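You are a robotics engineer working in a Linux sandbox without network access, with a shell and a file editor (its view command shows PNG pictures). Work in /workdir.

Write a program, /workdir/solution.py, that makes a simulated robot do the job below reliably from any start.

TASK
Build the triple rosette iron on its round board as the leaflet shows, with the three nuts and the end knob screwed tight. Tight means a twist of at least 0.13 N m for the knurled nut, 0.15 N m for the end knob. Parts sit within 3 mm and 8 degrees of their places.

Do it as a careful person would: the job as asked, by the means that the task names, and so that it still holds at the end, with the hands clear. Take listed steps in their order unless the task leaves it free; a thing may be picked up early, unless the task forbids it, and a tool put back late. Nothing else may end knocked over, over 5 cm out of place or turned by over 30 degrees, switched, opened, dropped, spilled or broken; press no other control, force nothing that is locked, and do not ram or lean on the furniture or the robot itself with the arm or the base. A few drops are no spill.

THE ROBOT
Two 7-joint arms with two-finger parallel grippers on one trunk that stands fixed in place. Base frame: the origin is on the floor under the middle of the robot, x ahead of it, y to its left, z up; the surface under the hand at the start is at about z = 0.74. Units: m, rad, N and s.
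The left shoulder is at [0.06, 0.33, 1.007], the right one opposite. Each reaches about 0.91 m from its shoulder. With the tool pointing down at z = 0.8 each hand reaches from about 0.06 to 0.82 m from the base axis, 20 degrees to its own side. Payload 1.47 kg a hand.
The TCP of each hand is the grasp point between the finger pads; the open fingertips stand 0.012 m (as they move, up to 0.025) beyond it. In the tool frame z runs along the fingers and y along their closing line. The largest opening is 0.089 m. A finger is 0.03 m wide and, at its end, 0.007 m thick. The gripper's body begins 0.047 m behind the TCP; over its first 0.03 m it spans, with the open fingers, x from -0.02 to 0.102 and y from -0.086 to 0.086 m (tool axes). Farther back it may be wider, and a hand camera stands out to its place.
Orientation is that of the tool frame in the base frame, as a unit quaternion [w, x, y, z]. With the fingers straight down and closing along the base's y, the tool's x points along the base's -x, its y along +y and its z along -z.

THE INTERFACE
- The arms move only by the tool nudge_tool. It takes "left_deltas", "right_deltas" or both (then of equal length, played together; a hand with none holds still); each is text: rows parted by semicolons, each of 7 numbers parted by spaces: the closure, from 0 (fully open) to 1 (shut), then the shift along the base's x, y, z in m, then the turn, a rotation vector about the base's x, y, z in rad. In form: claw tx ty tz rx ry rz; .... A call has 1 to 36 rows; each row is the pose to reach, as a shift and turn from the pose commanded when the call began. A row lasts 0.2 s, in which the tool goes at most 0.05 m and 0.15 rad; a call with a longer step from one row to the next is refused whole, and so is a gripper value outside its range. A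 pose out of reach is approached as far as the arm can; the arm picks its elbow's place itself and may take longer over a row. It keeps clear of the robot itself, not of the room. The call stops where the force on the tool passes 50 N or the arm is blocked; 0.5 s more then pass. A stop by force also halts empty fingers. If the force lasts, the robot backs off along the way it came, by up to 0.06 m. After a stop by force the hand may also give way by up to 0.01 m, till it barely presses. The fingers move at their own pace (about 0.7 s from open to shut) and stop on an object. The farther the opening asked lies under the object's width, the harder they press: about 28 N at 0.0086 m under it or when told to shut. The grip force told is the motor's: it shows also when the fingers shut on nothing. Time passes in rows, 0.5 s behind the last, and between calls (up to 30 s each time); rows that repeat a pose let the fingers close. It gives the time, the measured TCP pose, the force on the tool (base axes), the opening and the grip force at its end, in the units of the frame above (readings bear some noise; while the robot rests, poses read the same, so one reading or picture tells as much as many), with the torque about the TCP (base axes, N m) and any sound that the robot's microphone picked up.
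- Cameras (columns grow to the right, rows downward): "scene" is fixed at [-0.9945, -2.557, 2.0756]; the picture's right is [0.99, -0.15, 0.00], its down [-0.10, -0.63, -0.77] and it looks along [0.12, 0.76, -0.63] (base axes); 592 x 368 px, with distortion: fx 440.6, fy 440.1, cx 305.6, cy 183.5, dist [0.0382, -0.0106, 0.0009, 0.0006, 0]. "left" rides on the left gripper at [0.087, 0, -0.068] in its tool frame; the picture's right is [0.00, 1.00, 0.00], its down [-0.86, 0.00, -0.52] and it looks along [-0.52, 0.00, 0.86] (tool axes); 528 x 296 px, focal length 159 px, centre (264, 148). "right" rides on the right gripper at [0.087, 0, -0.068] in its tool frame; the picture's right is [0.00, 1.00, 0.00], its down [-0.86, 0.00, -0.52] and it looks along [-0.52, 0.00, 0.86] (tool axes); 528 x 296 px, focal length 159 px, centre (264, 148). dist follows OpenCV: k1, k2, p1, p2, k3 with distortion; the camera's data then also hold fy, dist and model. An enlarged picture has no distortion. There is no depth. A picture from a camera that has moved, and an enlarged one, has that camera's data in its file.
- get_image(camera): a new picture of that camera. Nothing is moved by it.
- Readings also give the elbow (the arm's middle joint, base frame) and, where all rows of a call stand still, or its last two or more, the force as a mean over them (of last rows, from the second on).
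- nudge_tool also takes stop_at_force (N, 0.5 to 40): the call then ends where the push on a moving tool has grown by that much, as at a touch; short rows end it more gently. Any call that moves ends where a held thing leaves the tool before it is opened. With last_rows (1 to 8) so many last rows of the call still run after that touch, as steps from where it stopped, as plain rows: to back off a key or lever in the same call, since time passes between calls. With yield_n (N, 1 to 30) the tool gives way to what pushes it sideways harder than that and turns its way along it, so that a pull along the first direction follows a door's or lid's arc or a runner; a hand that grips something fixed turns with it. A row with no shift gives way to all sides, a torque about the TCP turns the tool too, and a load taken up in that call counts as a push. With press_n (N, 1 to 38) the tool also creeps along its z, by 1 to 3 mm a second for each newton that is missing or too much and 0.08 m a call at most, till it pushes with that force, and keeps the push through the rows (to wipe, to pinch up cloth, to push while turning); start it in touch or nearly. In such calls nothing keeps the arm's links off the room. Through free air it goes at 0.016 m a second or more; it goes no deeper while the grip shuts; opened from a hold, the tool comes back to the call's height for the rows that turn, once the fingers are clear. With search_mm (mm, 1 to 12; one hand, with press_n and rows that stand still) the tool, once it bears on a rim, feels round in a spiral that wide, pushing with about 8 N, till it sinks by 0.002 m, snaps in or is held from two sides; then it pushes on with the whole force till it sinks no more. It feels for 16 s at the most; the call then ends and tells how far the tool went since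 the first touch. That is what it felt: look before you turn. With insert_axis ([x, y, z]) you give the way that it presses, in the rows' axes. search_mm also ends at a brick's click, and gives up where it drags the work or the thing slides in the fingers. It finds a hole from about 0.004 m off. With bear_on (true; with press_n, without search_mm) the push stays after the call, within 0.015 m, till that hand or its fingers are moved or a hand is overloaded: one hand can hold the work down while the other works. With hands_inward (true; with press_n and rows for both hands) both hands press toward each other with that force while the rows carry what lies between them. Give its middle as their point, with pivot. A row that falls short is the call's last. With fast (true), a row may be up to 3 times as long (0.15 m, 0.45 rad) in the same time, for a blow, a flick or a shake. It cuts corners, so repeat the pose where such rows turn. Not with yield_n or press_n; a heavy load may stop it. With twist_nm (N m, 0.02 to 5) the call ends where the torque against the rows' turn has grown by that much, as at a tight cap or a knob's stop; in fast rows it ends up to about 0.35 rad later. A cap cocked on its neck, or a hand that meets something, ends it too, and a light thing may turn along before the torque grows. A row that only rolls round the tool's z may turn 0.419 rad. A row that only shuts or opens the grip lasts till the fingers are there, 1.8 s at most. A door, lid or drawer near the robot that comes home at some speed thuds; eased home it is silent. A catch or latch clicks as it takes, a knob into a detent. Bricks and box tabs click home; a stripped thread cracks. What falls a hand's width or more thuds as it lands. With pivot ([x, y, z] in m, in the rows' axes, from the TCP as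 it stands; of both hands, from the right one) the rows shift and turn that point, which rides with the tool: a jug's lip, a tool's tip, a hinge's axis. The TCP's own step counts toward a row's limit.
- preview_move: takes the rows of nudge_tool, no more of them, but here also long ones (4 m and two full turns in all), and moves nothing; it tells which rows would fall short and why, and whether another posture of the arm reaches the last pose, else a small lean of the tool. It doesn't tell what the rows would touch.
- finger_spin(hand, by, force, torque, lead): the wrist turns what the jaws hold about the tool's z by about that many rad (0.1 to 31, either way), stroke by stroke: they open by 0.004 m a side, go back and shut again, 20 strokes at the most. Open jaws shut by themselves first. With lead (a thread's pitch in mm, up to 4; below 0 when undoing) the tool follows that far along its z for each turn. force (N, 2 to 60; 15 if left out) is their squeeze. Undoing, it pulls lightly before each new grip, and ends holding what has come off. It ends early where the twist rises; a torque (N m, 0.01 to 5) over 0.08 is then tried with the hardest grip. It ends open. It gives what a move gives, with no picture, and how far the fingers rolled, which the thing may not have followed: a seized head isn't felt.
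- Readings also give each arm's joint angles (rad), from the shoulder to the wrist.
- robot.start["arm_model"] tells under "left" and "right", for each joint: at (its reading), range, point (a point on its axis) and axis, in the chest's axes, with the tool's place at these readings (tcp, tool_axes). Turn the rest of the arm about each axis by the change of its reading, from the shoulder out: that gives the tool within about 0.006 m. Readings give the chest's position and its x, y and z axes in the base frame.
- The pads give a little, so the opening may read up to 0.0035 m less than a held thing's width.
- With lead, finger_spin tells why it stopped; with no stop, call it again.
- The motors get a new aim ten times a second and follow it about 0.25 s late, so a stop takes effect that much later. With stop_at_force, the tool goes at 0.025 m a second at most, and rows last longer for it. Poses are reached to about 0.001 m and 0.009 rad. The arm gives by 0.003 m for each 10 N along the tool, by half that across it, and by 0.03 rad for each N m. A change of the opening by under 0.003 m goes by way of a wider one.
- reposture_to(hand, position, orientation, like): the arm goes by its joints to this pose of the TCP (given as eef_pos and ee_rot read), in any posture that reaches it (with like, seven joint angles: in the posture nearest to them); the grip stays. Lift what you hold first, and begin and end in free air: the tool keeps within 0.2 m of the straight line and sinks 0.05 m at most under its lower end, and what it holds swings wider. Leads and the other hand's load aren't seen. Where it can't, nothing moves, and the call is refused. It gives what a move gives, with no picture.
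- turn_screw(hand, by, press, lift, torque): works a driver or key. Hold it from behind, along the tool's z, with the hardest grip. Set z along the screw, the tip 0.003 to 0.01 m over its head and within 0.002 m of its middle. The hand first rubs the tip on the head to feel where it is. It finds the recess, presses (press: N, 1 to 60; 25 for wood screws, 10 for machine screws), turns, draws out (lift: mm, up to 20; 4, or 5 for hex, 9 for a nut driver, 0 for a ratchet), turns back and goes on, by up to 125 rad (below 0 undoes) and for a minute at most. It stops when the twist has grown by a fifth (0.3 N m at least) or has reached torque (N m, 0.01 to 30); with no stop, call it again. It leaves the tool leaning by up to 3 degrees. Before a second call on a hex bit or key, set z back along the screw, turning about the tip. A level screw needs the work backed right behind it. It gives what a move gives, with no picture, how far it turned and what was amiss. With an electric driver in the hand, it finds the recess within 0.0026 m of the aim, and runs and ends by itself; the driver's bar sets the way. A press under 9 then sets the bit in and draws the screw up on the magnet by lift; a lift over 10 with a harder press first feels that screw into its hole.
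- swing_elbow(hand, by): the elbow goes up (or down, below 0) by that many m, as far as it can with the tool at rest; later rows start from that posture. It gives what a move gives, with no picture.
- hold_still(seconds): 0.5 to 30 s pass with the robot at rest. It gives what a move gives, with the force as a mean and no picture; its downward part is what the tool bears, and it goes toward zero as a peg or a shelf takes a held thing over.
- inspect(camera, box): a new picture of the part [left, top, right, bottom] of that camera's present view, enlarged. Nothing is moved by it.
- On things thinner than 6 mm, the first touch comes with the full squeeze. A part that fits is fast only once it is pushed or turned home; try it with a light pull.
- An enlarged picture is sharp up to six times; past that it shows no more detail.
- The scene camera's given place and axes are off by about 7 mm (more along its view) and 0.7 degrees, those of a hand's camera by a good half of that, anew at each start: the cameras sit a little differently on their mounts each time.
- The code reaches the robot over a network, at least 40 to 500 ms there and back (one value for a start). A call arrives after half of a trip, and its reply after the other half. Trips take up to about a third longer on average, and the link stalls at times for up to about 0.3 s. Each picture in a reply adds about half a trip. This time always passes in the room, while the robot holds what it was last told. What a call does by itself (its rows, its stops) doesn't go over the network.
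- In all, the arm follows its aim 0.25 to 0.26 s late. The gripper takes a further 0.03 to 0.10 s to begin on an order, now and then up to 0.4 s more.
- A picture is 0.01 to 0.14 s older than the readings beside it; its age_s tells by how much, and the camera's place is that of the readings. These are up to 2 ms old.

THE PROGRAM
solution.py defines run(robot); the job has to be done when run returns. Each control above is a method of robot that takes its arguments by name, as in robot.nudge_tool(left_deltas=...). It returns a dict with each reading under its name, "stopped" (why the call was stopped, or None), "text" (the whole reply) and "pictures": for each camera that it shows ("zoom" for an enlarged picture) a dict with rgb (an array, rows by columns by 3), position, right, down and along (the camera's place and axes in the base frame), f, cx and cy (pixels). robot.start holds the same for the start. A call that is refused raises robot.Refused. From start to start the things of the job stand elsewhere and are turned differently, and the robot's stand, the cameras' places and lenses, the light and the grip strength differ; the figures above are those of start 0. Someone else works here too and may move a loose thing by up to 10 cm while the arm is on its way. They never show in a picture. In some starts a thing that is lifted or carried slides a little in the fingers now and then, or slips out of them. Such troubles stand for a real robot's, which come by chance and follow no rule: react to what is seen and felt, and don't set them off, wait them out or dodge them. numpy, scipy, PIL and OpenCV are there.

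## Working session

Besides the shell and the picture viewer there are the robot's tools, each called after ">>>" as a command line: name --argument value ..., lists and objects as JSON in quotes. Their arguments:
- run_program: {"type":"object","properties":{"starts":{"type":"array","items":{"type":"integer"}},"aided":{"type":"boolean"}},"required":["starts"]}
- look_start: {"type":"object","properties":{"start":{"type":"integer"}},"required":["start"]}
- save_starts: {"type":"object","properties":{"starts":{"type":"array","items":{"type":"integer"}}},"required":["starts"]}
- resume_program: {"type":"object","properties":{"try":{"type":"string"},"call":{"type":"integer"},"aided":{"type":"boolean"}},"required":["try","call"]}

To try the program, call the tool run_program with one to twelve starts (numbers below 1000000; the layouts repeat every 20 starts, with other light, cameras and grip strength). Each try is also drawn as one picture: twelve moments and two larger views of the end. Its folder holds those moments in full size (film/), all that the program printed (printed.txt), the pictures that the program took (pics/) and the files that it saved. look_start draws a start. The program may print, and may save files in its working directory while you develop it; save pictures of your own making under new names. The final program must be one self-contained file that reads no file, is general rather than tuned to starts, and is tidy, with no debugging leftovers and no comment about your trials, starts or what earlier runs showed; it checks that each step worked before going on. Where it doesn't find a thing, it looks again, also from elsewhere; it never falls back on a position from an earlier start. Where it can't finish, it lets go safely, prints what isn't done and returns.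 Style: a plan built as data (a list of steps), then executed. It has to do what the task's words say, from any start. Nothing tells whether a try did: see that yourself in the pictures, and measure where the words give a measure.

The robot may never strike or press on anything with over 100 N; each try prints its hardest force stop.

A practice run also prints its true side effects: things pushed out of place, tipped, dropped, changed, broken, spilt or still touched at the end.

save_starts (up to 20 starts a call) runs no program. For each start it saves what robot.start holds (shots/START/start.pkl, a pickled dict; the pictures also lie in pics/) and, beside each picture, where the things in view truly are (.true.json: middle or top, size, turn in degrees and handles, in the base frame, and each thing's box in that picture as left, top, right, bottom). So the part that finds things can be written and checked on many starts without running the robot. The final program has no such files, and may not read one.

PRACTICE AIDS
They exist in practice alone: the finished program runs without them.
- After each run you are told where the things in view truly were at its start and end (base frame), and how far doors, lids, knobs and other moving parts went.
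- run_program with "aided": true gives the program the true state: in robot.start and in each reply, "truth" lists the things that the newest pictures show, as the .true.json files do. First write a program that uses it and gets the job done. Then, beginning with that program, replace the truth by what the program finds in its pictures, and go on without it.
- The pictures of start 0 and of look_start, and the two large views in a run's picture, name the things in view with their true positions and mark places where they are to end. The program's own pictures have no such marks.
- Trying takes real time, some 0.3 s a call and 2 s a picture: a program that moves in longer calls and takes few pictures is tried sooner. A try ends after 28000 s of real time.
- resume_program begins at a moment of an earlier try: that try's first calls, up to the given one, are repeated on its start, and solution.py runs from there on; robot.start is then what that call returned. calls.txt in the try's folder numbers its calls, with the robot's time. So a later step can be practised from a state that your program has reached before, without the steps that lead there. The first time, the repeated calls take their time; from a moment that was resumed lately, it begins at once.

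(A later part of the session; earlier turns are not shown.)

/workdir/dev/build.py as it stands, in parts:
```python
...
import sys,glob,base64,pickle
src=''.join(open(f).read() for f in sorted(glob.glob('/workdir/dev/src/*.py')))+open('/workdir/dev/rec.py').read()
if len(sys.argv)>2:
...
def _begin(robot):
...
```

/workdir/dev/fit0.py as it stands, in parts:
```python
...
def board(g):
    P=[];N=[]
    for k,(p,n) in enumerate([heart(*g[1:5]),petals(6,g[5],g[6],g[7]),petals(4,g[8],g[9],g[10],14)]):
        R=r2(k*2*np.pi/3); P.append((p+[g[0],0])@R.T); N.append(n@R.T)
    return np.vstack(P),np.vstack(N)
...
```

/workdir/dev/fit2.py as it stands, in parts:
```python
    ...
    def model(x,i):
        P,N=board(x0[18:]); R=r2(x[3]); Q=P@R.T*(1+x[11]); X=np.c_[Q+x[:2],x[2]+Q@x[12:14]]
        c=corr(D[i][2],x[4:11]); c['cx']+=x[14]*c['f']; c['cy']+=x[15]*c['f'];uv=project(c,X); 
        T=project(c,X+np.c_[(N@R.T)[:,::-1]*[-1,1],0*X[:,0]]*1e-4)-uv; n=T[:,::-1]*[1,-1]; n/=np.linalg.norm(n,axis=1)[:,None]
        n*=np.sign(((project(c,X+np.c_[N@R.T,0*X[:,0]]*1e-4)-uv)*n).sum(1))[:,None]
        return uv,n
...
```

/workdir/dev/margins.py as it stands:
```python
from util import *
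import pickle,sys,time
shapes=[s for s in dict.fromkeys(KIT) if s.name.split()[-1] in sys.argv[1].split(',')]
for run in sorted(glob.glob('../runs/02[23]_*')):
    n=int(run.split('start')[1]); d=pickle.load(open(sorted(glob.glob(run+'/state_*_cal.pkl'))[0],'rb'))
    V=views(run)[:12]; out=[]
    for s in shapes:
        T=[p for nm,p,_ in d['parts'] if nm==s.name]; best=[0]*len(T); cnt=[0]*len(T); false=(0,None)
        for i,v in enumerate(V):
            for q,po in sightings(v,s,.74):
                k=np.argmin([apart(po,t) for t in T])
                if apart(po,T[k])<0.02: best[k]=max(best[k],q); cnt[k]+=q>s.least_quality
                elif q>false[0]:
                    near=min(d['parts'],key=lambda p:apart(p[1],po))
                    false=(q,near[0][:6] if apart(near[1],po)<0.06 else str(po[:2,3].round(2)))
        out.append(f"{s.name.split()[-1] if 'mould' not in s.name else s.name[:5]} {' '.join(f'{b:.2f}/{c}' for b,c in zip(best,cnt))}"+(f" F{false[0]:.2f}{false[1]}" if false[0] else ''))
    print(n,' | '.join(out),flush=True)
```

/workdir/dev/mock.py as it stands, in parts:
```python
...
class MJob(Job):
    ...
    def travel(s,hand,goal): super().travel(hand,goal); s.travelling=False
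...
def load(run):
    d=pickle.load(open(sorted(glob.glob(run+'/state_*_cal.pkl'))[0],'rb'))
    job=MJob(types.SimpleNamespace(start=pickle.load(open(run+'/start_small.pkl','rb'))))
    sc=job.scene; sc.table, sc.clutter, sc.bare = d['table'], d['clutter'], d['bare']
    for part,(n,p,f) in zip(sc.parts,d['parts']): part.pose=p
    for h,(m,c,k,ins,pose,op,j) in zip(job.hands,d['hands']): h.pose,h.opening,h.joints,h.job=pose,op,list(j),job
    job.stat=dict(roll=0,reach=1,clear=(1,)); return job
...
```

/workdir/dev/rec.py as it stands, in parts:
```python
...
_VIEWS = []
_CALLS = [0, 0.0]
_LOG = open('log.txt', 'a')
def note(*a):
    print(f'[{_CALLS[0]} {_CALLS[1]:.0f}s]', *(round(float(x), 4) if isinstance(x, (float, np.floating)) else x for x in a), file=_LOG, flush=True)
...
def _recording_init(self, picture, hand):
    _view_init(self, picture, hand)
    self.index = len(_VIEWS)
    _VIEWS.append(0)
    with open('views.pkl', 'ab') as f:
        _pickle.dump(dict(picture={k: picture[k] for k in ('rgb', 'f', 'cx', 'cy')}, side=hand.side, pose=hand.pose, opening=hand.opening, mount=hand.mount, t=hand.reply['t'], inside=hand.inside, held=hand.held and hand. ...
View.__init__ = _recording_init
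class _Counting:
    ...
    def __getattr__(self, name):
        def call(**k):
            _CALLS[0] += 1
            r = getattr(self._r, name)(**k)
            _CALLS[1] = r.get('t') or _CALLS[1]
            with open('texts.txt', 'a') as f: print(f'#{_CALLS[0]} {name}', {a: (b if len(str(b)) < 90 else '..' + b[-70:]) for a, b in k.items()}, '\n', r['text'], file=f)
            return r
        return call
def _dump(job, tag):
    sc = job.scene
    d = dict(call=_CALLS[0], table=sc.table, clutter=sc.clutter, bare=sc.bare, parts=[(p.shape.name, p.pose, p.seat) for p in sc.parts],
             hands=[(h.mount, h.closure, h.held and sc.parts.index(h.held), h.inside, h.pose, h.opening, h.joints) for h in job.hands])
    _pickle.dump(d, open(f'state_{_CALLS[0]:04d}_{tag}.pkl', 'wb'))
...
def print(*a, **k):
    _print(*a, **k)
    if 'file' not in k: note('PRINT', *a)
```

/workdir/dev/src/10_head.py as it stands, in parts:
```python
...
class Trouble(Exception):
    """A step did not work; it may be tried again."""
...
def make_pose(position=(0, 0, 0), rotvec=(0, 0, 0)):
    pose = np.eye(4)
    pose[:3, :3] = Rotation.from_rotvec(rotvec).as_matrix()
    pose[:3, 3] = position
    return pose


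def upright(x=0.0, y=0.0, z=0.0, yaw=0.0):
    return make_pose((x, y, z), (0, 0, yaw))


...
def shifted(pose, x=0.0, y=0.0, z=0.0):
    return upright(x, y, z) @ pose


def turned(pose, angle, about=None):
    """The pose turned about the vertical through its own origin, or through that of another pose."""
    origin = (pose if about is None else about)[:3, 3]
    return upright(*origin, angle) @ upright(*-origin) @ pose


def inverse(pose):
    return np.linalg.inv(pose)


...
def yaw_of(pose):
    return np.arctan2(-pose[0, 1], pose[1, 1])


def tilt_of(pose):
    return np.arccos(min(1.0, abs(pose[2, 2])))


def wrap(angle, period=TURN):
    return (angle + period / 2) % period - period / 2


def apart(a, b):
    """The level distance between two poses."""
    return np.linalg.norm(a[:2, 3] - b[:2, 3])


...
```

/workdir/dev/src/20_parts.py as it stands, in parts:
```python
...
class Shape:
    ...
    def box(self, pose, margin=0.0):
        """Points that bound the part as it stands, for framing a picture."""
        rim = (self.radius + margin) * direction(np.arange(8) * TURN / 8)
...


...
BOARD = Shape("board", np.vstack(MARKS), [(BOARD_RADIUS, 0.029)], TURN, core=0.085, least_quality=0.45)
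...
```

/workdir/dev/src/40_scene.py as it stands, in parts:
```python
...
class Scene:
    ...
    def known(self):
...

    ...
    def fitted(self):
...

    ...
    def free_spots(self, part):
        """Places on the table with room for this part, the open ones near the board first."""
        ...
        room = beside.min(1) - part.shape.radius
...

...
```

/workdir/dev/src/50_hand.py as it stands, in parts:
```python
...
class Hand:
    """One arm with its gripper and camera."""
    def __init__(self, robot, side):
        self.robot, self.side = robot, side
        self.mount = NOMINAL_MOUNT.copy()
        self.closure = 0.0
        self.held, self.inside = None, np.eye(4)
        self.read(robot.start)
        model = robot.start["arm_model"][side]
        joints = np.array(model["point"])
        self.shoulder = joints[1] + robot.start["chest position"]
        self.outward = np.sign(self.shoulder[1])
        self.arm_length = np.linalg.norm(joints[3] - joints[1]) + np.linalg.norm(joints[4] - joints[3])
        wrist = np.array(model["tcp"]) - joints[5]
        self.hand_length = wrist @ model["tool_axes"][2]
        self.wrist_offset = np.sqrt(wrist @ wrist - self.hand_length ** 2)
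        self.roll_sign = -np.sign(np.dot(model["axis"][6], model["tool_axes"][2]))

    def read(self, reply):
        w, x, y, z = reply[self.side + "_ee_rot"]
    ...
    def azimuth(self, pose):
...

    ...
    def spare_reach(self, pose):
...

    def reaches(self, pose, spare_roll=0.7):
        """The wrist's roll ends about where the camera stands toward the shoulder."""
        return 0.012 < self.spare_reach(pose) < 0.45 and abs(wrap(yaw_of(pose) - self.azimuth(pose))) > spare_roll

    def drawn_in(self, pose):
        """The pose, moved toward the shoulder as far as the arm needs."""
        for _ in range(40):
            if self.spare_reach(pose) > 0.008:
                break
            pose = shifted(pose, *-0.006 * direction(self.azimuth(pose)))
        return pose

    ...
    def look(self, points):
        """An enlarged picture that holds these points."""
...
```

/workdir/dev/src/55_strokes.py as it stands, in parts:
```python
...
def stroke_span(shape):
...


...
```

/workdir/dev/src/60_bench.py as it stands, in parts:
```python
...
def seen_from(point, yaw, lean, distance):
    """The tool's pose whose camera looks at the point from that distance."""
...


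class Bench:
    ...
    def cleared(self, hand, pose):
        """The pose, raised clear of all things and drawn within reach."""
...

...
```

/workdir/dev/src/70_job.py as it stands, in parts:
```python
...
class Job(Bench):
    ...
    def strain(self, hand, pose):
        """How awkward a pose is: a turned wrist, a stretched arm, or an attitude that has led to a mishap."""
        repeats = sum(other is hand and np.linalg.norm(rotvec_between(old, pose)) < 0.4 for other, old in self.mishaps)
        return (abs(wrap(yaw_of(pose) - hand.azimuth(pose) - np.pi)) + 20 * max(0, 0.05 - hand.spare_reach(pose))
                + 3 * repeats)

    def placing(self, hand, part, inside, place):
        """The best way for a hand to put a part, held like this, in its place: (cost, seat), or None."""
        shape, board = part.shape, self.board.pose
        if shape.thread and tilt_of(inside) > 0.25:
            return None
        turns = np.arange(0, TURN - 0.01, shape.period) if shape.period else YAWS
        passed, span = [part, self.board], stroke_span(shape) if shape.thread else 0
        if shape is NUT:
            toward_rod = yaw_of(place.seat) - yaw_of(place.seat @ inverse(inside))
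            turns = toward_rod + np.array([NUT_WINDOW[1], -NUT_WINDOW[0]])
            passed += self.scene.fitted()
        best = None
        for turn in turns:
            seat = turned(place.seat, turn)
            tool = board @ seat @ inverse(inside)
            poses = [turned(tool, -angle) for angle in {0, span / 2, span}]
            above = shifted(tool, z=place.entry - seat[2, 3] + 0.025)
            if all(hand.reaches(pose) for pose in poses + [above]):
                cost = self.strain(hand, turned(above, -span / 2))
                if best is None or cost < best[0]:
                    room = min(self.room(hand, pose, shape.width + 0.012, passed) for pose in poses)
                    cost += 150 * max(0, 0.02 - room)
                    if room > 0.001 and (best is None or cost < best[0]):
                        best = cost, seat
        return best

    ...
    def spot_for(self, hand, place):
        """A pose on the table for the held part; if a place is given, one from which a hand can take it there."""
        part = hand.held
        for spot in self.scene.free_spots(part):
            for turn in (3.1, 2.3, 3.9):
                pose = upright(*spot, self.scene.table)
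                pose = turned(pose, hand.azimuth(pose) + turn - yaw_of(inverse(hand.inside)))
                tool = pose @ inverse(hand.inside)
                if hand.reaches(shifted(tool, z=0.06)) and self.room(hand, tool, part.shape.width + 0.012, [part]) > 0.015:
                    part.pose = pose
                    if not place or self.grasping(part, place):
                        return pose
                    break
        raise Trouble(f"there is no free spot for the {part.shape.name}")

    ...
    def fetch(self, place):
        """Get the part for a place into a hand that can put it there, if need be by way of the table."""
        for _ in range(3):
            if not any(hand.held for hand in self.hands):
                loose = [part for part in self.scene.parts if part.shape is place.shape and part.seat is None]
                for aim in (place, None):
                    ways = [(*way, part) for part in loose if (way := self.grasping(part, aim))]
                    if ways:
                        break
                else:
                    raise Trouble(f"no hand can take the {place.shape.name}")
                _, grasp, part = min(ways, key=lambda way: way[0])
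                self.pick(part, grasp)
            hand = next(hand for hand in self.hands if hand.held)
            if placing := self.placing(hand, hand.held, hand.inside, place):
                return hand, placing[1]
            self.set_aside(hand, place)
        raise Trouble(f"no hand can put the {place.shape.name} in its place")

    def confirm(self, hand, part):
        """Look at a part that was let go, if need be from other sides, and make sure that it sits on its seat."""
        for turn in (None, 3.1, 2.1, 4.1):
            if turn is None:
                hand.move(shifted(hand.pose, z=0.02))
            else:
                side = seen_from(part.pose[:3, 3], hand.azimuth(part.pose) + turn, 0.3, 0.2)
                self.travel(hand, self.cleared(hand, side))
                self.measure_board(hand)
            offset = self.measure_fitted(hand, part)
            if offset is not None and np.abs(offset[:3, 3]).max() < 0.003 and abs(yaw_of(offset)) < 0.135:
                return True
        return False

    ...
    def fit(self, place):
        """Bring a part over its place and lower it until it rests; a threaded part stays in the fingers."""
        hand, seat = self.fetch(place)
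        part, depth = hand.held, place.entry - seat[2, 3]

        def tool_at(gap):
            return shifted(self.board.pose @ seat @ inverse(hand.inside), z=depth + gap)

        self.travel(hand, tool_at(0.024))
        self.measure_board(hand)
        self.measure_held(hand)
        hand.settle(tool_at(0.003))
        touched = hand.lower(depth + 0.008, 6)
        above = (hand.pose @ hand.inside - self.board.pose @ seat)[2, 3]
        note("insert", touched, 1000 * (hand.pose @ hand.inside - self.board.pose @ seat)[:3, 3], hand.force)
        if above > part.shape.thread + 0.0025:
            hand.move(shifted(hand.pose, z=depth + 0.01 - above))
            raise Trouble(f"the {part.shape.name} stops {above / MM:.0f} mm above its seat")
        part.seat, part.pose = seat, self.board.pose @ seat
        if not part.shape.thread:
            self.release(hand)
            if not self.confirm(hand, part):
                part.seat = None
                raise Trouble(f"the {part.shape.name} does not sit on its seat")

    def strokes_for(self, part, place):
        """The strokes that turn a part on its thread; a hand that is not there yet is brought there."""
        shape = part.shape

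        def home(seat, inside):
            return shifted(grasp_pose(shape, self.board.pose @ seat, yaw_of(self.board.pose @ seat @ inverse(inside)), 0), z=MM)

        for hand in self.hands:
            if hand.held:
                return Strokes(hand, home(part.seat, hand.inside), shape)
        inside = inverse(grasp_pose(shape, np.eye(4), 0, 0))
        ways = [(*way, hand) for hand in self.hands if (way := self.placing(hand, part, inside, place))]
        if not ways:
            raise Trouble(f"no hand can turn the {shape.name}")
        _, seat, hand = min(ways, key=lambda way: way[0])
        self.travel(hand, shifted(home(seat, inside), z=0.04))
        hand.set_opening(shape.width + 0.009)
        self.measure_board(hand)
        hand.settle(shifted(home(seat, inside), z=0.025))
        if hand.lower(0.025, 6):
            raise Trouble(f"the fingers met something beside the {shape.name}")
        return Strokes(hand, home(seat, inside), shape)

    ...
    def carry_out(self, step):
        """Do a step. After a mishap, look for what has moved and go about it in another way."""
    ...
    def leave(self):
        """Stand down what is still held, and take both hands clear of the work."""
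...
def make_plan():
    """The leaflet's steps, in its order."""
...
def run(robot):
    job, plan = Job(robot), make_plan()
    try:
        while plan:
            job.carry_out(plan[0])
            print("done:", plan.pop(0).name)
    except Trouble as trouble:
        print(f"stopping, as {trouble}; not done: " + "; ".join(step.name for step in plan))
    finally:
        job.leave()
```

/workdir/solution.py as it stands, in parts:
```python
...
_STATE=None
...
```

```bash
cd /workdir/dev; cat > t2.py <<'E'
from mock import *
import re,ast
st=pickle.load(open('../runs/022_start100/start_small.pkl','rb'))
print({k:v for k,v in st['arm_model']['left'].items() if k in('range',)})
H={s:Hand(types.SimpleNamespace(start=st),s) for s in('left','right')}
rows={'left':[],'right':[]}
for run in ['../runs/009_start4','../runs/019_start4','../runs/021_start4']+sorted(glob.glob('../runs/02[23]_*')):
    for blk in open(run+'/texts.txt').read().split('\n#'):
        for s,h in H.items():
            if s+'_deltas' not in blk: continue
            g=lambda k: np.array(ast.literal_eval(re.search(s+'_'+k+r': (\[.*?\])',blk).group(1)))
            w,x,y,z=g('ee_rot'); p=make_pose(g('eef_pos'),Rotation.from_quat([x,y,z,w]).as_rotvec()); q=g('joint angles')
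            if tilt_of(p)<0.05: rows[s].append((*p[:3,3],h.spare_reach(p),wrap(yaw_of(p)-h.azimuth(p)-np.pi),q[6],wrap(q[6]-h.roll_sign*(yaw_of(p)-h.azimuth(p)-np.pi)),q[4]))
for s in rows:
    R=np.array(rows[s]); print(s,H[s].roll_sign,len(R))
    for lo,hi in((0,.03),(.03,.06),(.06,.1),(.1,.15),(.15,.25),(.25,.5)):
        m=(R[:,3]>lo)&(R[:,3]<=hi)
        if m.any(): print(lo,hi,m.sum(),'offset',np.percentile(R[m,6],[0,10,50,90,100]),'q5',np.percentile(R[m,7],[0,50,100]))
E
python t2.py; grep -h -m3 "allow a turn" ../runs/009_start4/texts.txt; grep -c "allow a turn" ../runs/009_start4/texts.txt
```

```text
{'range': [[-3.05433, 3.05433], [-2.02458, 2.05949], [-3.05433, 3.05433], [-0.05236, 3.15905], [-3.05433, 3.05433], [-1.65806, 3.10669], [-3.05433, 3.05433]]}
left 1.0 156
0 0.03 16 offset [-0.103 -0.057  0.003  0.113  0.136] q5 [-0.401 -0.009  0.279]
0.03 0.06 10 offset [-0.109 -0.09  -0.019  0.098  0.126] q5 [-0.276  0.037  0.234]
0.06 0.1 28 offset [-0.094 -0.027 -0.002  0.089  0.196] q5 [-0.353  0.007  0.169]
0.1 0.15 25 offset [-0.016  0.     0.043  0.117  0.131] q5 [-0.206 -0.07   0.028]
0.15 0.25 42 offset [-0.126 -0.032  0.024  0.092  0.161] q5 [-0.157 -0.032  0.19 ]
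0.25 0.5 35 offset [-0.007 -0.006  0.264  0.371  0.468] q5 [-0.363 -0.206  0.009]
right -1.0 230
0 0.03 9 offset [-0.112 -0.087  0.105  0.133  0.189] q5 [-0.482 -0.257  0.264]
0.03 0.06 71 offset [-0.343 -0.065  0.188  0.224  0.231] q5 [-0.536 -0.433  0.88 ]
0.06 0.1 28 offset [-0.544 -0.311 -0.077  0.092  0.097] q5 [-0.162  0.139  1.141]
0.1 0.15 16 offset [-0.236 -0.153 -0.07   0.099  0.141] q5 [-0.222  0.111  0.377]
0.15 0.25 45 offset [-0.442 -0.18   0.064  0.478  0.526] q5 [-0.497 -0.089  0.415]
0.25 0.5 61 offset [-0.322  0.037  0.395  0.665  0.69 ] q5 [-0.522 -0.305  0.25 ]
left joints allow a turn about the tool's z of: [1.745, -6.283]
right joints allow a turn about the tool's z of: [5.76, -0.349]
right joints allow a turn about the tool's z of: [6.283, -2.618]
109
```

```bash
cd /workdir/dev; python - <<'E'
p='src/50_hand.py'; s=open(p).read()
a=s.index("    def reaches(self"); b=s.index("    def drawn_in")
s=s[:a]+'''    def roll_at(self, pose):
        """The wrist's last joint at a pose. The elbow's share in it is known only where the hand is."""
        def plain(pose):
            return self.roll_sign * (yaw_of(pose) - self.azimuth(pose) - np.pi)

        return wrap(plain(pose) + (self.joints[6] - plain(self.pose)) * (apart(pose, self.pose) < 0.06))

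    def reaches(self, pose, spare_roll=0.6):
        return 0.012 < self.spare_reach(pose) < 0.45 and abs(self.roll_at(pose)) < self.roll_limit - spare_roll

    def eased(self, pose):
        """The pose, turned away from the end of the wrist's roll."""
        roll = self.roll_at(pose)
        return turned(pose, self.roll_sign * (np.clip(roll, -2.4, 2.4) - roll))

'''+s[b:]
s=s.replace('''        self.roll_sign = -np.sign(np.dot(model["axis"][6], model["tool_axes"][2]))
''','''        self.roll_sign = -np.sign(np.dot(model["axis"][6], model["tool_axes"][2]))
        self.roll_limit = model["range"][6][1]
''')
open(p,'w').write(s)
p='src/70_job.py'; s=open(p).read()
s=s.replace('''        return (abs(wrap(yaw_of(pose) - hand.azimuth(pose) - np.pi)) + 20 * max(0, 0.05 - hand.spare_reach(pose))
                + 3 * repeats)''','''        return abs(hand.roll_at(pose)) + 20 * max(0, 0.05 - hand.spare_reach(pose)) + 3 * repeats''')
s=s.replace('''        passed, span = [part, self.board], stroke_span(shape) if shape.thread else 0
''','''        passed, span, spare_roll = [part, self.board], stroke_span(shape) if shape.thread else 0, 0.6
''')
s=s.replace('''            passed += self.scene.fitted()
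''','''            passed, spare_roll = passed + self.scene.fitted(), 0.04
''')
s=s.replace("for angle in {0, span / 2, span}]","for angle in np.unique(np.linspace(0, span, 4))]")
s=s.replace("if all(hand.reaches(pose) for pose in poses + [above]):","if all(hand.reaches(pose, spare_roll) for pose in poses + [above]):")
s=s.replace("for spot in self.scene.free_spots(part):","for spot in self.scene.free_spots(part)[:80]:")
s=s.replace('''            if placing := self.placing(hand, hand.held, hand.inside, place):
                return hand, placing[1]
''','''            if self.placing(hand, hand.held, hand.inside, place):
                return hand
''')
s=s.replace('''    def confirm(self''','''    def come_over(self, hand, part, inside, place):
        """Bring the hand over a place, and choose the part's seat there, where the wrist's true roll is known."""
        for there in (False, True):
            placing = self.placing(hand, part, inside, place)
            if not placing:
                raise Trouble(f"the {hand.side} hand cannot work at the {part.shape.name}'s place")
            if there:
                return placing[1]
            tool = shifted(self.board.pose @ placing[1] @ inverse(inside), z=place.entry - place.seat[2, 3] + 0.024)
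            self.travel(hand, self.cleared(hand, hand.eased(tool)))

    def confirm(self''')
s=s.replace('''        hand, seat = self.fetch(place)
        part, depth = hand.held, place.entry - seat[2, 3]
''','''        hand = self.fetch(place)
        part, depth = hand.held, place.entry - place.seat[2, 3]
        seat = self.come_over(hand, part, hand.inside, place)
''')
s=s.replace('''        _, seat, hand = min(ways, key=lambda way: way[0])
''','''        hand = min(ways, key=lambda way: way[0])[2]
        seat = self.come_over(hand, part, inside, place)
''')
open(p,'w').write(s)
E
export OMP_NUM_THREADS=1 OPENBLAS_NUM_THREADS=1; python mock.py 0 0 0 1 2 3 4 5 6 7 8 9 > /tmp/a.txt 2>&1 & python mock.py 0 0 10 11 12 13 14 15 16 17 18 19 > /tmp/b.txt 2>&1; wait; cat /tmp/a.txt /tmp/b.txt
```

```text
0 ok heal flol clol ster nutl nutr nutl hear.55 wool endr | roll 2.54 reach 0.026  cpu 8 
1 ok hear.3 flor clol.3 ster.3 nutl nutr nutr hear.55 woor endr | roll 2.57 reach 0.010  cpu 6 
2 ok heal flol clol ster nutr nutl nutr heal.55 woor endr | roll 2.15 reach 0.062  cpu 12 
3 ok heal flol clol.3 ster nutl nutr nutl hear.55 woor endr.55 > endr | roll 2.27 reach 0.018  cpu 14 
4 ok heal flol clol ster nutr nutl nutr hear.55 wool endr | roll 2.45 reach 0.009  cpu 8 
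5 ok hear flol clor ster nutr nutl nutr hear.55 woor endr | roll 2.21 reach 0.009  cpu 8 
6 ok heal flol clol ster nutl nutl nutr hear.55 wool endr | roll 2.59 reach 0.018  cpu 7 
7 ok heal flol clol ster nutl nutr nutl heal.55 woor endl.3 > endl | roll 2.08 reach 0.075  cpu 13 
8 ok hear flol clol.3 ster nutr nutl nutr heal.55 woor endr | roll 2.73 reach 0.012  cpu 11 
9 ok heal flol.3 clol ster nutr nutl nutr hear.55 woor endr | roll 2.26 reach 0.009  cpu 11 
10 ok heal flol clol.55 ster nutr nutl nutr hear.55 woor endr | roll 2.21 reach 0.016  cpu 11 
11 ok heal flol clol ster nutr nutl nutr hear.55 woor endr.3 > endr | roll 2.08 reach 0.092  cpu 12 
12 ok heal flol clol ster nutr nutl nutr heal.55 woor endr.3 > endr | roll 2.09 reach 0.039  cpu 17 
13 ok heal flol clor ster nutl nutl nutr heal.55 woor endr | roll 2.14 reach 0.054  cpu 10 
14 ok heal flol clol ster nutl nutl nutr heal.55 woor endl.3 > endl | roll 2.35 reach 0.060  cpu 13 
15 ok heal flol clol ster nutl nutl nutr heal.55 woor endl.3 > endr | roll 2.15 reach 0.036  cpu 14 
16 ok heal flol clol ster nutr nutl nutl.3 > nutr heal.55 woor endr | roll 2.31 reach 0.051  cpu 10 
17 ok heal flol clol ster nutl nutl nutl heal.55 woor endr | roll 2.18 reach 0.020  cpu 7 
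18 ok heal flol clor ster nutr nutl nutr hear.55 woor endr | roll 2.20 reach 0.010  cpu 8 
19 ok heal flol.3 clol ster nutr nutr nutl hear.55 woor endr | roll 2.24 reach 0.015  cpu 6 
```

```bash
cd /workdir/dev; python - <<'E'
p='rec.py'; s=open(p).read()
s=s.replace("            _CALLS[1] = r.get('t') or _CALLS[1]\n","            _CALLS[1] = r.get('t') or _CALLS[1]; _CALLS[2] = r.get('truth')\n").replace("_CALLS = [0, 0.0]","_CALLS = [0, 0.0, None]")
s=s.replace("t=hand.reply['t'], ","t=hand.reply['t'], truth=_CALLS[2], ")
open(p,'w').write(s)
E
cat > m1.py <<'E'

def run(robot):
    robot, job = _begin(robot)
    plan = make_plan()[_STATE['next'] if _STATE else 0:]
    try:
        while plan:
            job.carry_out(plan[0])
            print("done:", plan.pop(0).name)
            _dump(job, f'next{12 - len(plan)}', 12 - len(plan))
    except Trouble as trouble:
        print(f"stopping, as {trouble}; not done: " + "; ".join(step.name for step in plan))
    finally:
        job.leave()
    if len(job.scene.fitted()) > 3:
        hand = min(job.hands, key=lambda h: apart(upright(*h.shoulder), job.board.pose))
        job.travel(hand, job.cleared(hand, seen_from(job.board.pose[:3, 3] + (0, 0, 0.08), hand.azimuth(job.board.pose) + 3.14, 0.3, 0.3)))
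        hand.look(BOARD.box(job.board.pose, 0.03))
E
sed -i "s/^def _dump(job, tag):/def _dump(job, tag, nxt=0):/; s/d = dict(call=_CALLS\[0\], /d = dict(call=_CALLS[0], next=nxt, /" rec.py
python - <<'E'
p='/workdir/dev/build.py'; s=open(p).read()
s=s.replace("src=''.join(open(f).read() for f in sorted(glob.glob('/workdir/dev/src/*.py')))+","src=''.join(open(f).read() for f in sorted(glob.glob('/workdir/dev/src/*.py'))).replace('    print(\"done:\", plan','    note(\"done:\", plan').replace('print(f\"{step.name}: ','note(\"TROUBLE\", f\"{step.name}: ')+")
open(p,'w').write(s)
p='/workdir/dev/m1.py'; s=open(p).read(); s=s.replace('print("done:"','note("done:"'); open(p,'w').write(s)
E
python build.py m1.py
export OMP_NUM_THREADS=1 OPENBLAS_NUM_THREADS=1; (for s in 1 2 3; do python mock.py 4 $s $(seq 0 19); done > /tmp/pert.txt 2>&1 &)
```

```text
(no output)
```

>>> run_program --starts '[120,121,122,123,124,125,127,128,130,132]' --aided true

```text
start 120: the program ran to its end; ended at 1339 s after 641 calls; force stops 0; side effects: none; picture: runs/024_start120/film.png
truly, at the start (base frame, m): rosette board middle [0.582, 0.015, 0.754], turned -92.0 degrees; heart batter mould middle [0.614, 0.228, 0.759], turned 84.0 degrees; flower batter mould middle [0.561, 0.31, 0.759], turned -113.0 degrees; clover batter mould middle [0.491, 0.181, 0.759], turned 151.0 degrees; three-armed stem middle [0.62, -0.174, 0.812], turned -102.0 degrees; heat guard middle [0.625, -0.334, 0.747], turned 54.0 degrees; wooden grip middle [0.409, -0.039, 0.78], turned 14.0 degrees; knurled nut middle [0.599, 0.151, 0.747], turned 21.0 degrees; knurled nut middle [0.411, 0.037, 0.747], turned 20.0 degrees; knurled nut middle [0.483, -0.294, 0.747], turned 3.0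 degrees; end knob middle [0.433, -0.241, 0.75], turned -153.0 degrees; piston rod middle [0.555, -0.408, 0.798], turned 90.0 degrees; pump spring middle [0.635, -0.41, 0.762], turned 90.0 degrees
truly, at the end (base frame, m): rosette board middle [0.582, 0.016, 0.754], turned -91.0 degrees; heart batter mould middle [0.633, 0.014, 0.78], turned -90.0 degrees; flower batter mould middle [0.558, 0.063, 0.78], turned -151.0 degrees; clover batter mould middle [0.554, -0.03, 0.78], turned -179.0 degrees; three-armed stem middle [0.595, 0.015, 0.857], turned -92.0 degrees; heat guard middle [0.583, 0.015, 0.834], turned 157.0 degrees; wooden grip middle [0.583, 0.015, 0.881], turned 27.0 degrees; knurled nut middle [0.554, -0.03, 0.796], turned 136.0 degrees; knurled nut middle [0.558, 0.063, 0.796], turned 33.0 degrees; knurled nut middle [0.636, 0.014, 0.796], turned 148.0 degrees; end knob middle [0.433, -0.241, 0.75], turned -153.0 degrees; rosette iron leaflet middle [0.869, -0.018, 0.873], turned -86.0 degrees; guide bush middle [0.42, -0.59, 0.751], turned 90.0 degrees; pump lid middle [0.535, -0.53, 0.751], turned -90.0 degrees; piston rod middle [0.555, -0.408, 0.798], turned 90.0 degrees
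stopping, as it went wrong too often; not done: screw the end knob tight on the rod

start 121: the program ran to its end; ended at 1368 s after 693 calls; force stops 0; side effects: none; picture: runs/024_start121/film.png
truly, at the start (base frame, m): rosette board middle [0.615, -0.171, 0.754], turned 37.0 degrees; heart batter mould middle [0.707, 0.019, 0.759], turned -91.0 degrees; flower batter mould middle [0.479, 0.071, 0.759], turned 172.0 degrees; clover batter mould middle [0.685, 0.15, 0.759], turned 71.0 degrees; three-armed stem middle [0.754, -0.45, 0.812], turned 100.0 degrees; heat guard middle [0.513, -0.392, 0.747], turned -178.0 degrees; wooden grip middle [0.442, -0.34, 0.78], turned 100.0 degrees; knurled nut middle [0.566, 0.131, 0.747], turned -21.0 degrees; knurled nut middle [0.44, -0.138, 0.747], turned 62.0 degrees; knurled nut middle [0.654, -0.436, 0.747], turned 84.0 degrees; end knob middle [0.606, -0.401, 0.75], turned 10.0 degrees; piston rod middle [0.605, -0.558, 0.798], turned 90.0 degrees; pump spring middle [0.685, -0.56, 0.762], turned 90.0 degrees; pump lid middle [0.585, -0.68, 0.751], turned -90.0 degrees; guide bush middle [0.47, -0.74, 0.751], turned 90.0 degrees; pump body middle [0.695, -0.68, 0.806], turned -90.0 degrees
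truly, at the end (base frame, m): rosette board middle [0.615, -0.17, 0.754], turned 36.0 degrees; heart batter mould middle [0.585, -0.129, 0.78], turned 38.0 degrees; flower batter mould middle [0.595, -0.218, 0.78], turned 160.0 degrees; clover batter mould middle [0.669, -0.162, 0.78], turned 35.0 degrees; three-armed stem middle [0.611, -0.18, 0.857], turned 158.0 degrees; heat guard middle [0.616, -0.169, 0.834], turned 114.0 degrees; wooden grip middle [0.616, -0.169, 0.881], turned 146.0 degrees; knurled nut middle [0.669, -0.162, 0.796], turned 87.0 degrees; knurled nut middle [0.583, -0.127, 0.796], turned 13.0 degrees; knurled nut middle [0.595, -0.218, 0.796], turned 136.0 degrees; end knob middle [0.616, -0.169, 0.931], turned 78.0 degrees; rosette iron leaflet middle [0.944, -0.139, 0.873], turned -83.0 degrees; wheel spacer middle [0.525, 0.48, 0.745], turned 123.0 degrees; wheel spacer middle [0.525, 0.42, 0.745], turned 134.0 degrees; wheel spacer middle [0.525, 0.54, 0.745], turned 112.0 degrees

start 122: the program ran to its end; ended at 1246 s after 571 calls; force stops 0; side effects: none; picture: runs/024_start122/film.png
truly, at the start (base frame, m): rosette board middle [0.541, -0.019, 0.754], turned -84.0 degrees; heart batter mould middle [0.339, 0.149, 0.759], turned -79.0 degrees; flower batter mould middle [0.448, 0.144, 0.759], turned -43.0 degrees; clover batter mould middle [0.461, 0.268, 0.759], turned -24.0 degrees; three-armed stem middle [0.593, -0.217, 0.812], turned -78.0 degrees; heat guard middle [0.362, -0.192, 0.747], turned -81.0 degrees; wooden grip middle [0.584, -0.385, 0.78], turned -134.0 degrees; knurled nut middle [0.278, -0.076, 0.747], turned 79.0 degrees; knurled nut middle [0.382, -0.041, 0.747], turned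 96.0 degrees; knurled nut middle [0.477, -0.164, 0.747], turned -37.0 degrees; end knob middle [0.408, -0.391, 0.75], turned 178.0 degrees; piston rod middle [0.455, -0.458, 0.798], turned 90.0 degrees; pump spring middle [0.535, -0.46, 0.762], turned 90.0 degrees; pump lid middle [0.435, -0.58, 0.751], turned -90.0 degrees; pump body middle [0.545, -0.58, 0.806], turned -90.0 degrees; guide bush middle [0.32, -0.64, 0.751], turned 90.0 degrees
truly, at the end (base frame, m): rosette board middle [0.541, -0.018, 0.754], turned -85.0 degrees; heart batter mould middle [0.593, -0.014, 0.78], turned -86.0 degrees; flower batter mould middle [0.512, 0.025, 0.78], turned -24.0 degrees; clover batter mould middle [0.52, -0.067, 0.78], turned -83.0 degrees; three-armed stem middle [0.554, -0.017, 0.857], turned -84.0 degrees; heat guard middle [0.543, -0.019, 0.834], turned -47.0 degrees; wooden grip middle [0.542, -0.019, 0.881], turned -99.0 degrees; knurled nut middle [0.596, -0.014, 0.796], turned -6.0 degrees; knurled nut middle [0.512, 0.025, 0.796], turned 97.0 degrees; knurled nut middle [0.52, -0.067, 0.796], turned -35.0 degrees; end knob middle [0.542, -0.018, 0.931], turned -24.0 degrees; rosette iron leaflet middle [0.783, -0.097, 0.873], turned -90.0 degrees; docker frame middle [0.5, 0.624, 0.842], turned -90.0 degrees; wheel spacer middle [0.375, 0.52, 0.745], turned 134.0 degrees; wheel spacer middle [0.375, 0.58, 0.745], turned 123.0 degrees; thumb nut middle [0.43, 0.455, 0.75], turned 90.0 degrees

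start 123: the program ran to its end; ended at 1736 s after 693 calls; force stops 0; side effects: none; picture: runs/024_start123/film.png
truly, at the start (base frame, m): rosette board middle [0.604, -0.023, 0.754], turned 103.0 degrees; heart batter mould middle [0.509, 0.234, 0.759], turned -109.0 degrees; flower batter mould middle [0.619, 0.247, 0.759], turned 115.0 degrees; clover batter mould middle [0.782, 0.181, 0.759], turned -69.0 degrees; three-armed stem middle [0.529, -0.351, 0.812], turned -90.0 degrees; heat guard middle [0.413, -0.055, 0.747], turned -50.0 degrees; wooden grip middle [0.508, -0.23, 0.78], turned 82.0 degrees; knurled nut middle [0.429, 0.206, 0.747], turned -18.0 degrees; knurled nut middle [0.428, 0.096, 0.747], turned 12.0 degrees; knurled nut middle [0.597, -0.255, 0.747], turned -70.0 degrees; end knob middle [0.699, -0.233, 0.75], turned -57.0 degrees; piston rod middle [0.555, -0.458, 0.798], turned 90.0 degrees; pump spring middle [0.635, -0.46, 0.762], turned 90.0 degrees; pump body middle [0.645, -0.58, 0.806], turned -90.0 degrees; pump lid middle [0.535, -0.58, 0.751], turned -90.0 degrees; rosette iron leaflet middle [0.849, -0.113, 0.873], turned -92.0 degrees
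truly, at the end (base frame, m): rosette board middle [0.604, -0.023, 0.754], turned 103.0 degrees; heart batter mould middle [0.555, -0.035, 0.78], turned 105.0 degrees; flower batter mould middle [0.64, -0.063, 0.78], turned 102.0 degrees; clover batter mould middle [0.62, 0.028, 0.78], turned -77.0 degrees; three-armed stem middle [0.612, -0.032, 0.857], turned -137.0 degrees; heat guard middle [0.604, -0.023, 0.834], turned -113.0 degrees; wooden grip middle [0.604, -0.024, 0.881], turned 68.0 degrees; knurled nut middle [0.62, 0.028, 0.796], turned -81.0 degrees; knurled nut middle [0.552, -0.036, 0.796], turned 21.0 degrees; knurled nut middle [0.64, -0.063, 0.796], turned 14.0 degrees; end knob middle [0.603, -0.024, 0.931], turned 137.0 degrees; rosette iron leaflet middle [0.849, -0.113, 0.873], turned -92.0 degrees; wheel spacer middle [0.475, 0.52, 0.745], turned 134.0 degrees; thumb nut middle [0.53, 0.455, 0.75], turned 90.0 degrees

start 124: the program ran to its end; ended at 1355 s after 624 calls; force stops 0; side effects: none; picture: runs/024_start124/film.png
truly, at the start (base frame, m): rosette board middle [0.545, 0.104, 0.754], turned -97.0 degrees; heart batter mould middle [0.7, 0.344, 0.759], turned -38.0 degrees; flower batter mould middle [0.435, 0.32, 0.759], turned 28.0 degrees; clover batter mould middle [0.56, 0.307, 0.759], turned 104.0 degrees; three-armed stem middle [0.623, -0.091, 0.812], turned 24.0 degrees; heat guard middle [0.414, -0.35, 0.747], turned -25.0 degrees; wooden grip middle [0.392, -0.038, 0.78], turned -107.0 degrees; knurled nut middle [0.336, 0.054, 0.747], turned -107.0 degrees; knurled nut middle [0.363, 0.132, 0.747], turned 119.0 degrees; knurled nut middle [0.452, -0.065, 0.747], turned 51.0 degrees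; end knob middle [0.481, -0.29, 0.75], turned -166.0 degrees; piston rod middle [0.505, -0.358, 0.798], turned 90.0 degrees; pump spring middle [0.585, -0.36, 0.762], turned 90.0 degrees; thumb nut middle [0.48, 0.555, 0.75], turned 90.0 degrees; pump lid middle [0.485, -0.48, 0.751], turned -90.0 degrees; end bush middle [0.55, 0.555, 0.745], turned 101.0 degrees
truly, at the end (base frame, m): rosette board middle [0.545, 0.105, 0.754], turned -97.0 degrees; heart batter mould middle [0.595, 0.097, 0.78], turned -99.0 degrees; flower batter mould middle [0.525, 0.154, 0.78], turned 19.0 degrees; clover batter mould middle [0.511, 0.063, 0.78], turned 80.0 degrees; three-armed stem middle [0.54, 0.116, 0.857], turned 22.0 degrees; heat guard middle [0.544, 0.105, 0.834], turned 71.0 degrees; wooden grip middle [0.545, 0.104, 0.881], turned -86.0 degrees; knurled nut middle [0.598, 0.097, 0.796], turned -31.0 degrees; knurled nut middle [0.511, 0.063, 0.796], turned 164.0 degrees; knurled nut middle [0.525, 0.154, 0.796], turned 54.0 degrees; end knob middle [0.541, -0.089, 0.75], turned -126.0 degrees; rosette iron leaflet middle [0.832, -0.002, 0.873], turned -88.0 degrees; guide bush middle [0.37, -0.54, 0.751], turned 90.0 degrees; pump lid middle [0.485, -0.48, 0.751], turned -90.0 degrees; piston rod middle [0.505, -0.358, 0.798], turned 90.0 degrees
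stopping, as it went wrong too often; not done: screw the end knob tight on the rod

start 125: the program crashed; ended at 815 s after 463 calls; force stops 0; side effects: none; picture: runs/024_start125/film.png
truly, at the start (base frame, m): rosette board middle [0.59, -0.107, 0.754], turned -91.0 degrees; heart batter mould middle [0.337, 0.005, 0.759], turned 6.0 degrees; flower batter mould middle [0.38, 0.12, 0.759], turned -126.0 degrees; clover batter mould middle [0.502, 0.085, 0.759], turned -108.0 degrees; three-armed stem middle [0.508, -0.333, 0.812], turned 95.0 degrees; heat guard middle [0.633, -0.318, 0.747], turned -1.0 degrees; wooden grip middle [0.393, -0.347, 0.78], turned -109.0 degrees; knurled nut middle [0.342, -0.059, 0.747], turned 127.0 degrees; knurled nut middle [0.459, -0.201, 0.747], turned 62.0 degrees; knurled nut middle [0.405, -0.109, 0.747], turned -12.0 degrees; end knob middle [0.399, -0.293, 0.75], turned 26.0 degrees; piston rod middle [0.505, -0.508, 0.798], turned 90.0 degrees; pump spring middle [0.585, -0.51, 0.762], turned 90.0 degrees; pump lid middle [0.485, -0.63, 0.751], turned -90.0 degrees; rosette iron leaflet middle [0.842, -0.106, 0.873], turned -101.0 degrees; thumb nut middle [0.48, 0.405, 0.75], turned 90.0 degrees
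truly, at the end (base frame, m): rosette board middle [0.589, -0.105, 0.754], turned -89.0 degrees; heart batter mould middle [0.605, 0.006, 0.776], turned 161.0 degrees; flower batter mould middle [0.547, -0.018, 0.838], turned 179.0 degrees; clover batter mould middle [0.557, -0.138, 0.78], turned -86.0 degrees; three-armed stem middle [0.569, -0.083, 0.768], turned -155.0 degrees; heat guard middle [0.633, -0.318, 0.747], turned -1.0 degrees; wooden grip middle [0.393, -0.347, 0.78], turned -109.0 degrees; knurled nut middle [0.612, -0.009, 0.772], turned -172.0 degrees; knurled nut middle [0.459, -0.201, 0.747], turned 62.0 degrees; knurled nut middle [0.553, -0.039, 0.842], turned -132.0 degrees; end knob middle [0.399, -0.293, 0.75], turned 26.0 degrees; docker frame middle [0.55, 0.574, 0.842], turned -90.0 degrees; wheel spacer middle [0.425, 0.47, 0.745], turned 134.0 degrees; wheel spacer middle [0.425, 0.53, 0.745], turned 123.0 degrees; piston rod middle [0.505, -0.508, 0.798], turned 90.0 degrees; thumb nut middle [0.48, 0.405, 0.75], turned 90.0 degrees
stopping, as it went wrong too often; not done: screw a nut tight on the flower mould's stud; screw a nut tight on the clover mould's stud; slide the heat guard down the rod; slide the wooden grip down the rod; screw the end knob tight on the rod
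Traceback (most recent call last):
  File "solution.py", line 1445, in run
    hand = min(job.hands, key=lambda h: apart(upright(*h.shoulder), job.board.pose))
  File "solution.py", line 1445, in <lambda>
    hand = min(job.hands, key=lambda h: apart(upright(*h.shoulder), job.board.pose))
                                        ~~~~~^^^^^^^^^^^^^^^^^^^^^^^^^^^^^^^^^^^^^^
  File "solution.py", line 89, in apart
    return np.linalg.norm(a[:2, 3] - b[:2, 3])
                                     ~^^^^^^^
TypeError: 'NoneType' object is not subscriptable

start 127: the program ran to its end; ended at 1349 s after 683 calls; force stops 1, the hardest at 50 N; side effects: none; picture: runs/024_start127/film.png
truly, at the start (base frame, m): rosette board middle [0.454, -0.071, 0.754], turned 69.0 degrees; heart batter mould middle [0.625, 0.168, 0.759], turned -108.0 degrees; flower batter mould middle [0.513, 0.128, 0.759], turned 65.0 degrees; clover batter mould middle [0.332, 0.18, 0.759], turned -159.0 degrees; three-armed stem middle [0.477, -0.343, 0.812], turned 125.0 degrees; heat guard middle [0.311, -0.25, 0.747], turned -148.0 degrees; wooden grip middle [0.318, -0.415, 0.78], turned 170.0 degrees; knurled nut middle [0.269, 0.0, 0.747], turned -16.0 degrees; knurled nut middle [0.295, -0.081, 0.747], turned 74.0 degrees; knurled nut middle [0.263, -0.125, 0.747], turned 93.0 degrees; end knob middle [0.322, -0.332, 0.75], turned 104.0 degrees; piston rod middle [0.405, -0.508, 0.798], turned 90.0 degrees; rosette iron leaflet middle [0.749, -0.143, 0.873], turned -87.0 degrees; pump spring middle [0.485, -0.51, 0.762], turned 90.0 degrees; end bush middle [0.45, 0.405, 0.745], turned 101.0 degrees
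truly, at the end (base frame, m): rosette board middle [0.454, -0.071, 0.754], turned 69.0 degrees; heart batter mould middle [0.407, -0.052, 0.78], turned 67.0 degrees; flower batter mould middle [0.463, -0.123, 0.78], turned 9.0 degrees; clover batter mould middle [0.496, -0.037, 0.78], turned 157.0 degrees; three-armed stem middle [0.456, -0.082, 0.857], turned -171.0 degrees; heat guard middle [0.455, -0.07, 0.834], turned -93.0 degrees; wooden grip middle [0.455, -0.07, 0.881], turned -139.0 degrees; knurled nut middle [0.404, -0.051, 0.796], turned 48.0 degrees; knurled nut middle [0.496, -0.037, 0.796], turned -12.0 degrees; knurled nut middle [0.463, -0.123, 0.796], turned 114.0 degrees; end knob middle [0.454, -0.07, 0.931], turned 155.0 degrees; docker frame middle [0.45, 0.574, 0.842], turned -90.0 degrees; rosette iron leaflet middle [0.749, -0.143, 0.873], turned -87.0 degrees; wheel spacer middle [0.325, 0.47, 0.745], turned 134.0 degrees; wheel spacer middle [0.325, 0.53, 0.745], turned 123.0 degrees; thumb nut middle [0.38, 0.405, 0.75], turned 90.0 degrees

start 128: the program ran to its end; ended at 1466 s after 593 calls; force stops 0; side effects: none; picture: runs/024_start128/film.png
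truly, at the start (base frame, m): rosette board middle [0.603, -0.104, 0.754], turned -87.0 degrees; heart batter mould middle [0.444, 0.133, 0.759], turned 132.0 degrees; flower batter mould middle [0.588, 0.205, 0.759], turned 18.0 degrees; clover batter mould middle [0.717, 0.068, 0.759], turned 111.0 degrees; three-armed stem middle [0.678, -0.29, 0.812], turned -90.0 degrees; heat guard middle [0.389, -0.122, 0.747], turned 150.0 degrees; wooden grip middle [0.494, -0.307, 0.78], turned -118.0 degrees; knurled nut middle [0.654, 0.152, 0.747], turned -135.0 degrees; knurled nut middle [0.486, 0.046, 0.747], turned -65.0 degrees; knurled nut middle [0.443, -0.336, 0.747], turned 31.0 degrees; end knob middle [0.456, -0.386, 0.75], turned -108.0 degrees; piston rod middle [0.555, -0.508, 0.798], turned 90.0 degrees; pump spring middle [0.635, -0.51, 0.762], turned 90.0 degrees; pump lid middle [0.535, -0.63, 0.751], turned -90.0 degrees; guide bush middle [0.42, -0.69, 0.751], turned 90.0 degrees
truly, at the end (base frame, m): rosette board middle [0.603, -0.104, 0.754], turned -88.0 degrees; heart batter mould middle [0.654, -0.1, 0.78], turned -86.0 degrees; flower batter mould middle [0.575, -0.059, 0.78], turned -25.0 degrees; clover batter mould middle [0.579, -0.151, 0.78], turned 93.0 degrees; three-armed stem middle [0.615, -0.103, 0.857], turned -87.0 degrees; heat guard middle [0.604, -0.104, 0.834], turned 122.0 degrees; wooden grip middle [0.604, -0.104, 0.881], turned -93.0 degrees; knurled nut middle [0.575, -0.059, 0.796], turned -147.0 degrees; knurled nut middle [0.657, -0.1, 0.796], turned 42.0 degrees; knurled nut middle [0.579, -0.151, 0.796], turned 64.0 degrees; end knob middle [0.603, -0.104, 0.931], turned -46.0 degrees; rosette iron leaflet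 middle [0.897, -0.006, 0.873], turned -94.0 degrees; wheel spacer middle [0.475, 0.47, 0.745], turned 134.0 degrees; docker frame middle [0.6, 0.574, 0.842], turned -90.0 degrees; thumb nut middle [0.53, 0.405, 0.75], turned 90.0 degrees

start 130: the program ran to its end; ended at 1392 s after 597 calls; force stops 0; side effects: none; picture: runs/024_start130/film.png
truly, at the start (base frame, m): rosette board middle [0.602, -0.035, 0.754], turned -69.0 degrees; heart batter mould middle [0.424, 0.155, 0.759], turned 170.0 degrees; flower batter mould middle [0.602, 0.235, 0.759], turned -160.0 degrees; clover batter mould middle [0.845, 0.182, 0.759], turned 35.0 degrees; three-armed stem middle [0.66, -0.256, 0.812], turned -85.0 degrees; heat guard middle [0.478, -0.235, 0.747], turned 42.0 degrees; wooden grip middle [0.526, -0.312, 0.78], turned 153.0 degrees; knurled nut middle [0.587, 0.139, 0.747], turned 160.0 degrees; knurled nut middle [0.401, -0.003, 0.747], turned 71.0 degrees; knurled nut middle [0.41, -0.232, 0.747], turned 91.0 degrees; end knob middle [0.427, -0.102, 0.75], turned -22.0 degrees; piston rod middle [0.555, -0.458, 0.798], turned 90.0 degrees
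truly, at the end (base frame, m): rosette board middle [0.602, -0.035, 0.754], turned -69.0 degrees; heart batter mould middle [0.651, -0.017, 0.78], turned -71.0 degrees; flower batter mould middle [0.562, 0.0, 0.78], turned 172.0 degrees; clover batter mould middle [0.594, -0.088, 0.78], turned 22.0 degrees; three-armed stem middle [0.614, -0.03, 0.857], turned -69.0 degrees; heat guard middle [0.604, -0.035, 0.834], turned 18.0 degrees; wooden grip middle [0.604, -0.035, 0.881], turned 157.0 degrees; knurled nut middle [0.654, -0.016, 0.796], turned 45.0 degrees; knurled nut middle [0.594, -0.088, 0.796], turned 90.0 degrees; knurled nut middle [0.562, 0.0, 0.796], turned 62.0 degrees; end knob middle [0.427, -0.102, 0.75], turned -22.0 degrees; rosette iron leaflet middle [0.855, -0.124, 0.873], turned -92.0 degrees; wheel spacer middle [0.475, 0.52, 0.745], turned 134.0 degrees; thumb nut middle [0.53, 0.455, 0.75], turned 90.0 degrees
stopping, as it went wrong too often; not done: screw the end knob tight on the rod

start 132: the program ran to its end; ended at 1172 s after 586 calls; force stops 0; side effects: none; picture: runs/024_start132/film.png
truly, at the start (base frame, m): rosette board middle [0.511, 0.069, 0.754], turned -89.0 degrees; heart batter mould middle [0.5, 0.236, 0.759], turned 53.0 degrees; flower batter mould middle [0.381, 0.301, 0.759], turned 14.0 degrees; clover batter mould middle [0.554, 0.349, 0.759], turned -54.0 degrees; three-armed stem middle [0.584, -0.166, 0.812], turned -61.0 degrees; heat guard middle [0.354, -0.206, 0.747], turned 55.0 degrees; wooden grip middle [0.478, -0.186, 0.78], turned 171.0 degrees; knurled nut middle [0.38, 0.192, 0.747], turned -175.0 degrees; knurled nut middle [0.314, 0.042, 0.747],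 turned 71.0 degrees; knurled nut middle [0.349, -0.143, 0.747], turned -75.0 degrees; end knob middle [0.422, -0.296, 0.75], turned -173.0 degrees; piston rod middle [0.455, -0.358, 0.798], turned 90.0 degrees; pump spring middle [0.535, -0.36, 0.762], turned 90.0 degrees; rosette iron leaflet middle [0.799, 0.179, 0.873], turned -94.0 degrees; pump body middle [0.545, -0.48, 0.806], turned -90.0 degrees; pump lid middle [0.435, -0.48, 0.751], turned -90.0 degrees
truly, at the end (base frame, m): rosette board middle [0.51, 0.07, 0.754], turned -89.0 degrees; heart batter mould middle [0.56, 0.07, 0.78], turned -92.0 degrees; flower batter mould middle [0.484, 0.116, 0.78], turned -31.0 degrees; clover batter mould middle [0.483, 0.024, 0.78], turned -89.0 degrees; three-armed stem middle [0.522, 0.07, 0.857], turned -90.0 degrees; heat guard middle [0.51, 0.07, 0.834], turned 124.0 degrees; wooden grip middle [0.509, 0.069, 0.881], turned -160.0 degrees; knurled nut middle [0.484, 0.116, 0.796], turned -177.0 degrees; knurled nut middle [0.564, 0.07, 0.796], turned 157.0 degrees; knurled nut middle [0.483, 0.024, 0.796], turned -135.0 degrees; end knob middle [0.382, -0.374, 0.75], turned 179.0 degrees; rosette iron leaflet middle [0.799, 0.179, 0.873], turned -94.0 degrees; guide bush middle [0.32, -0.54, 0.751], turned 90.0 degrees; pump lid middle [0.435, -0.48, 0.751], turned -90.0 degrees; piston rod middle [0.455, -0.358, 0.798], turned 90.0 degrees; pump body middle [0.545, -0.48, 0.806], turned -90.0 degrees
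stopping, as it went wrong too often; not done: screw the end knob tight on the rod
```

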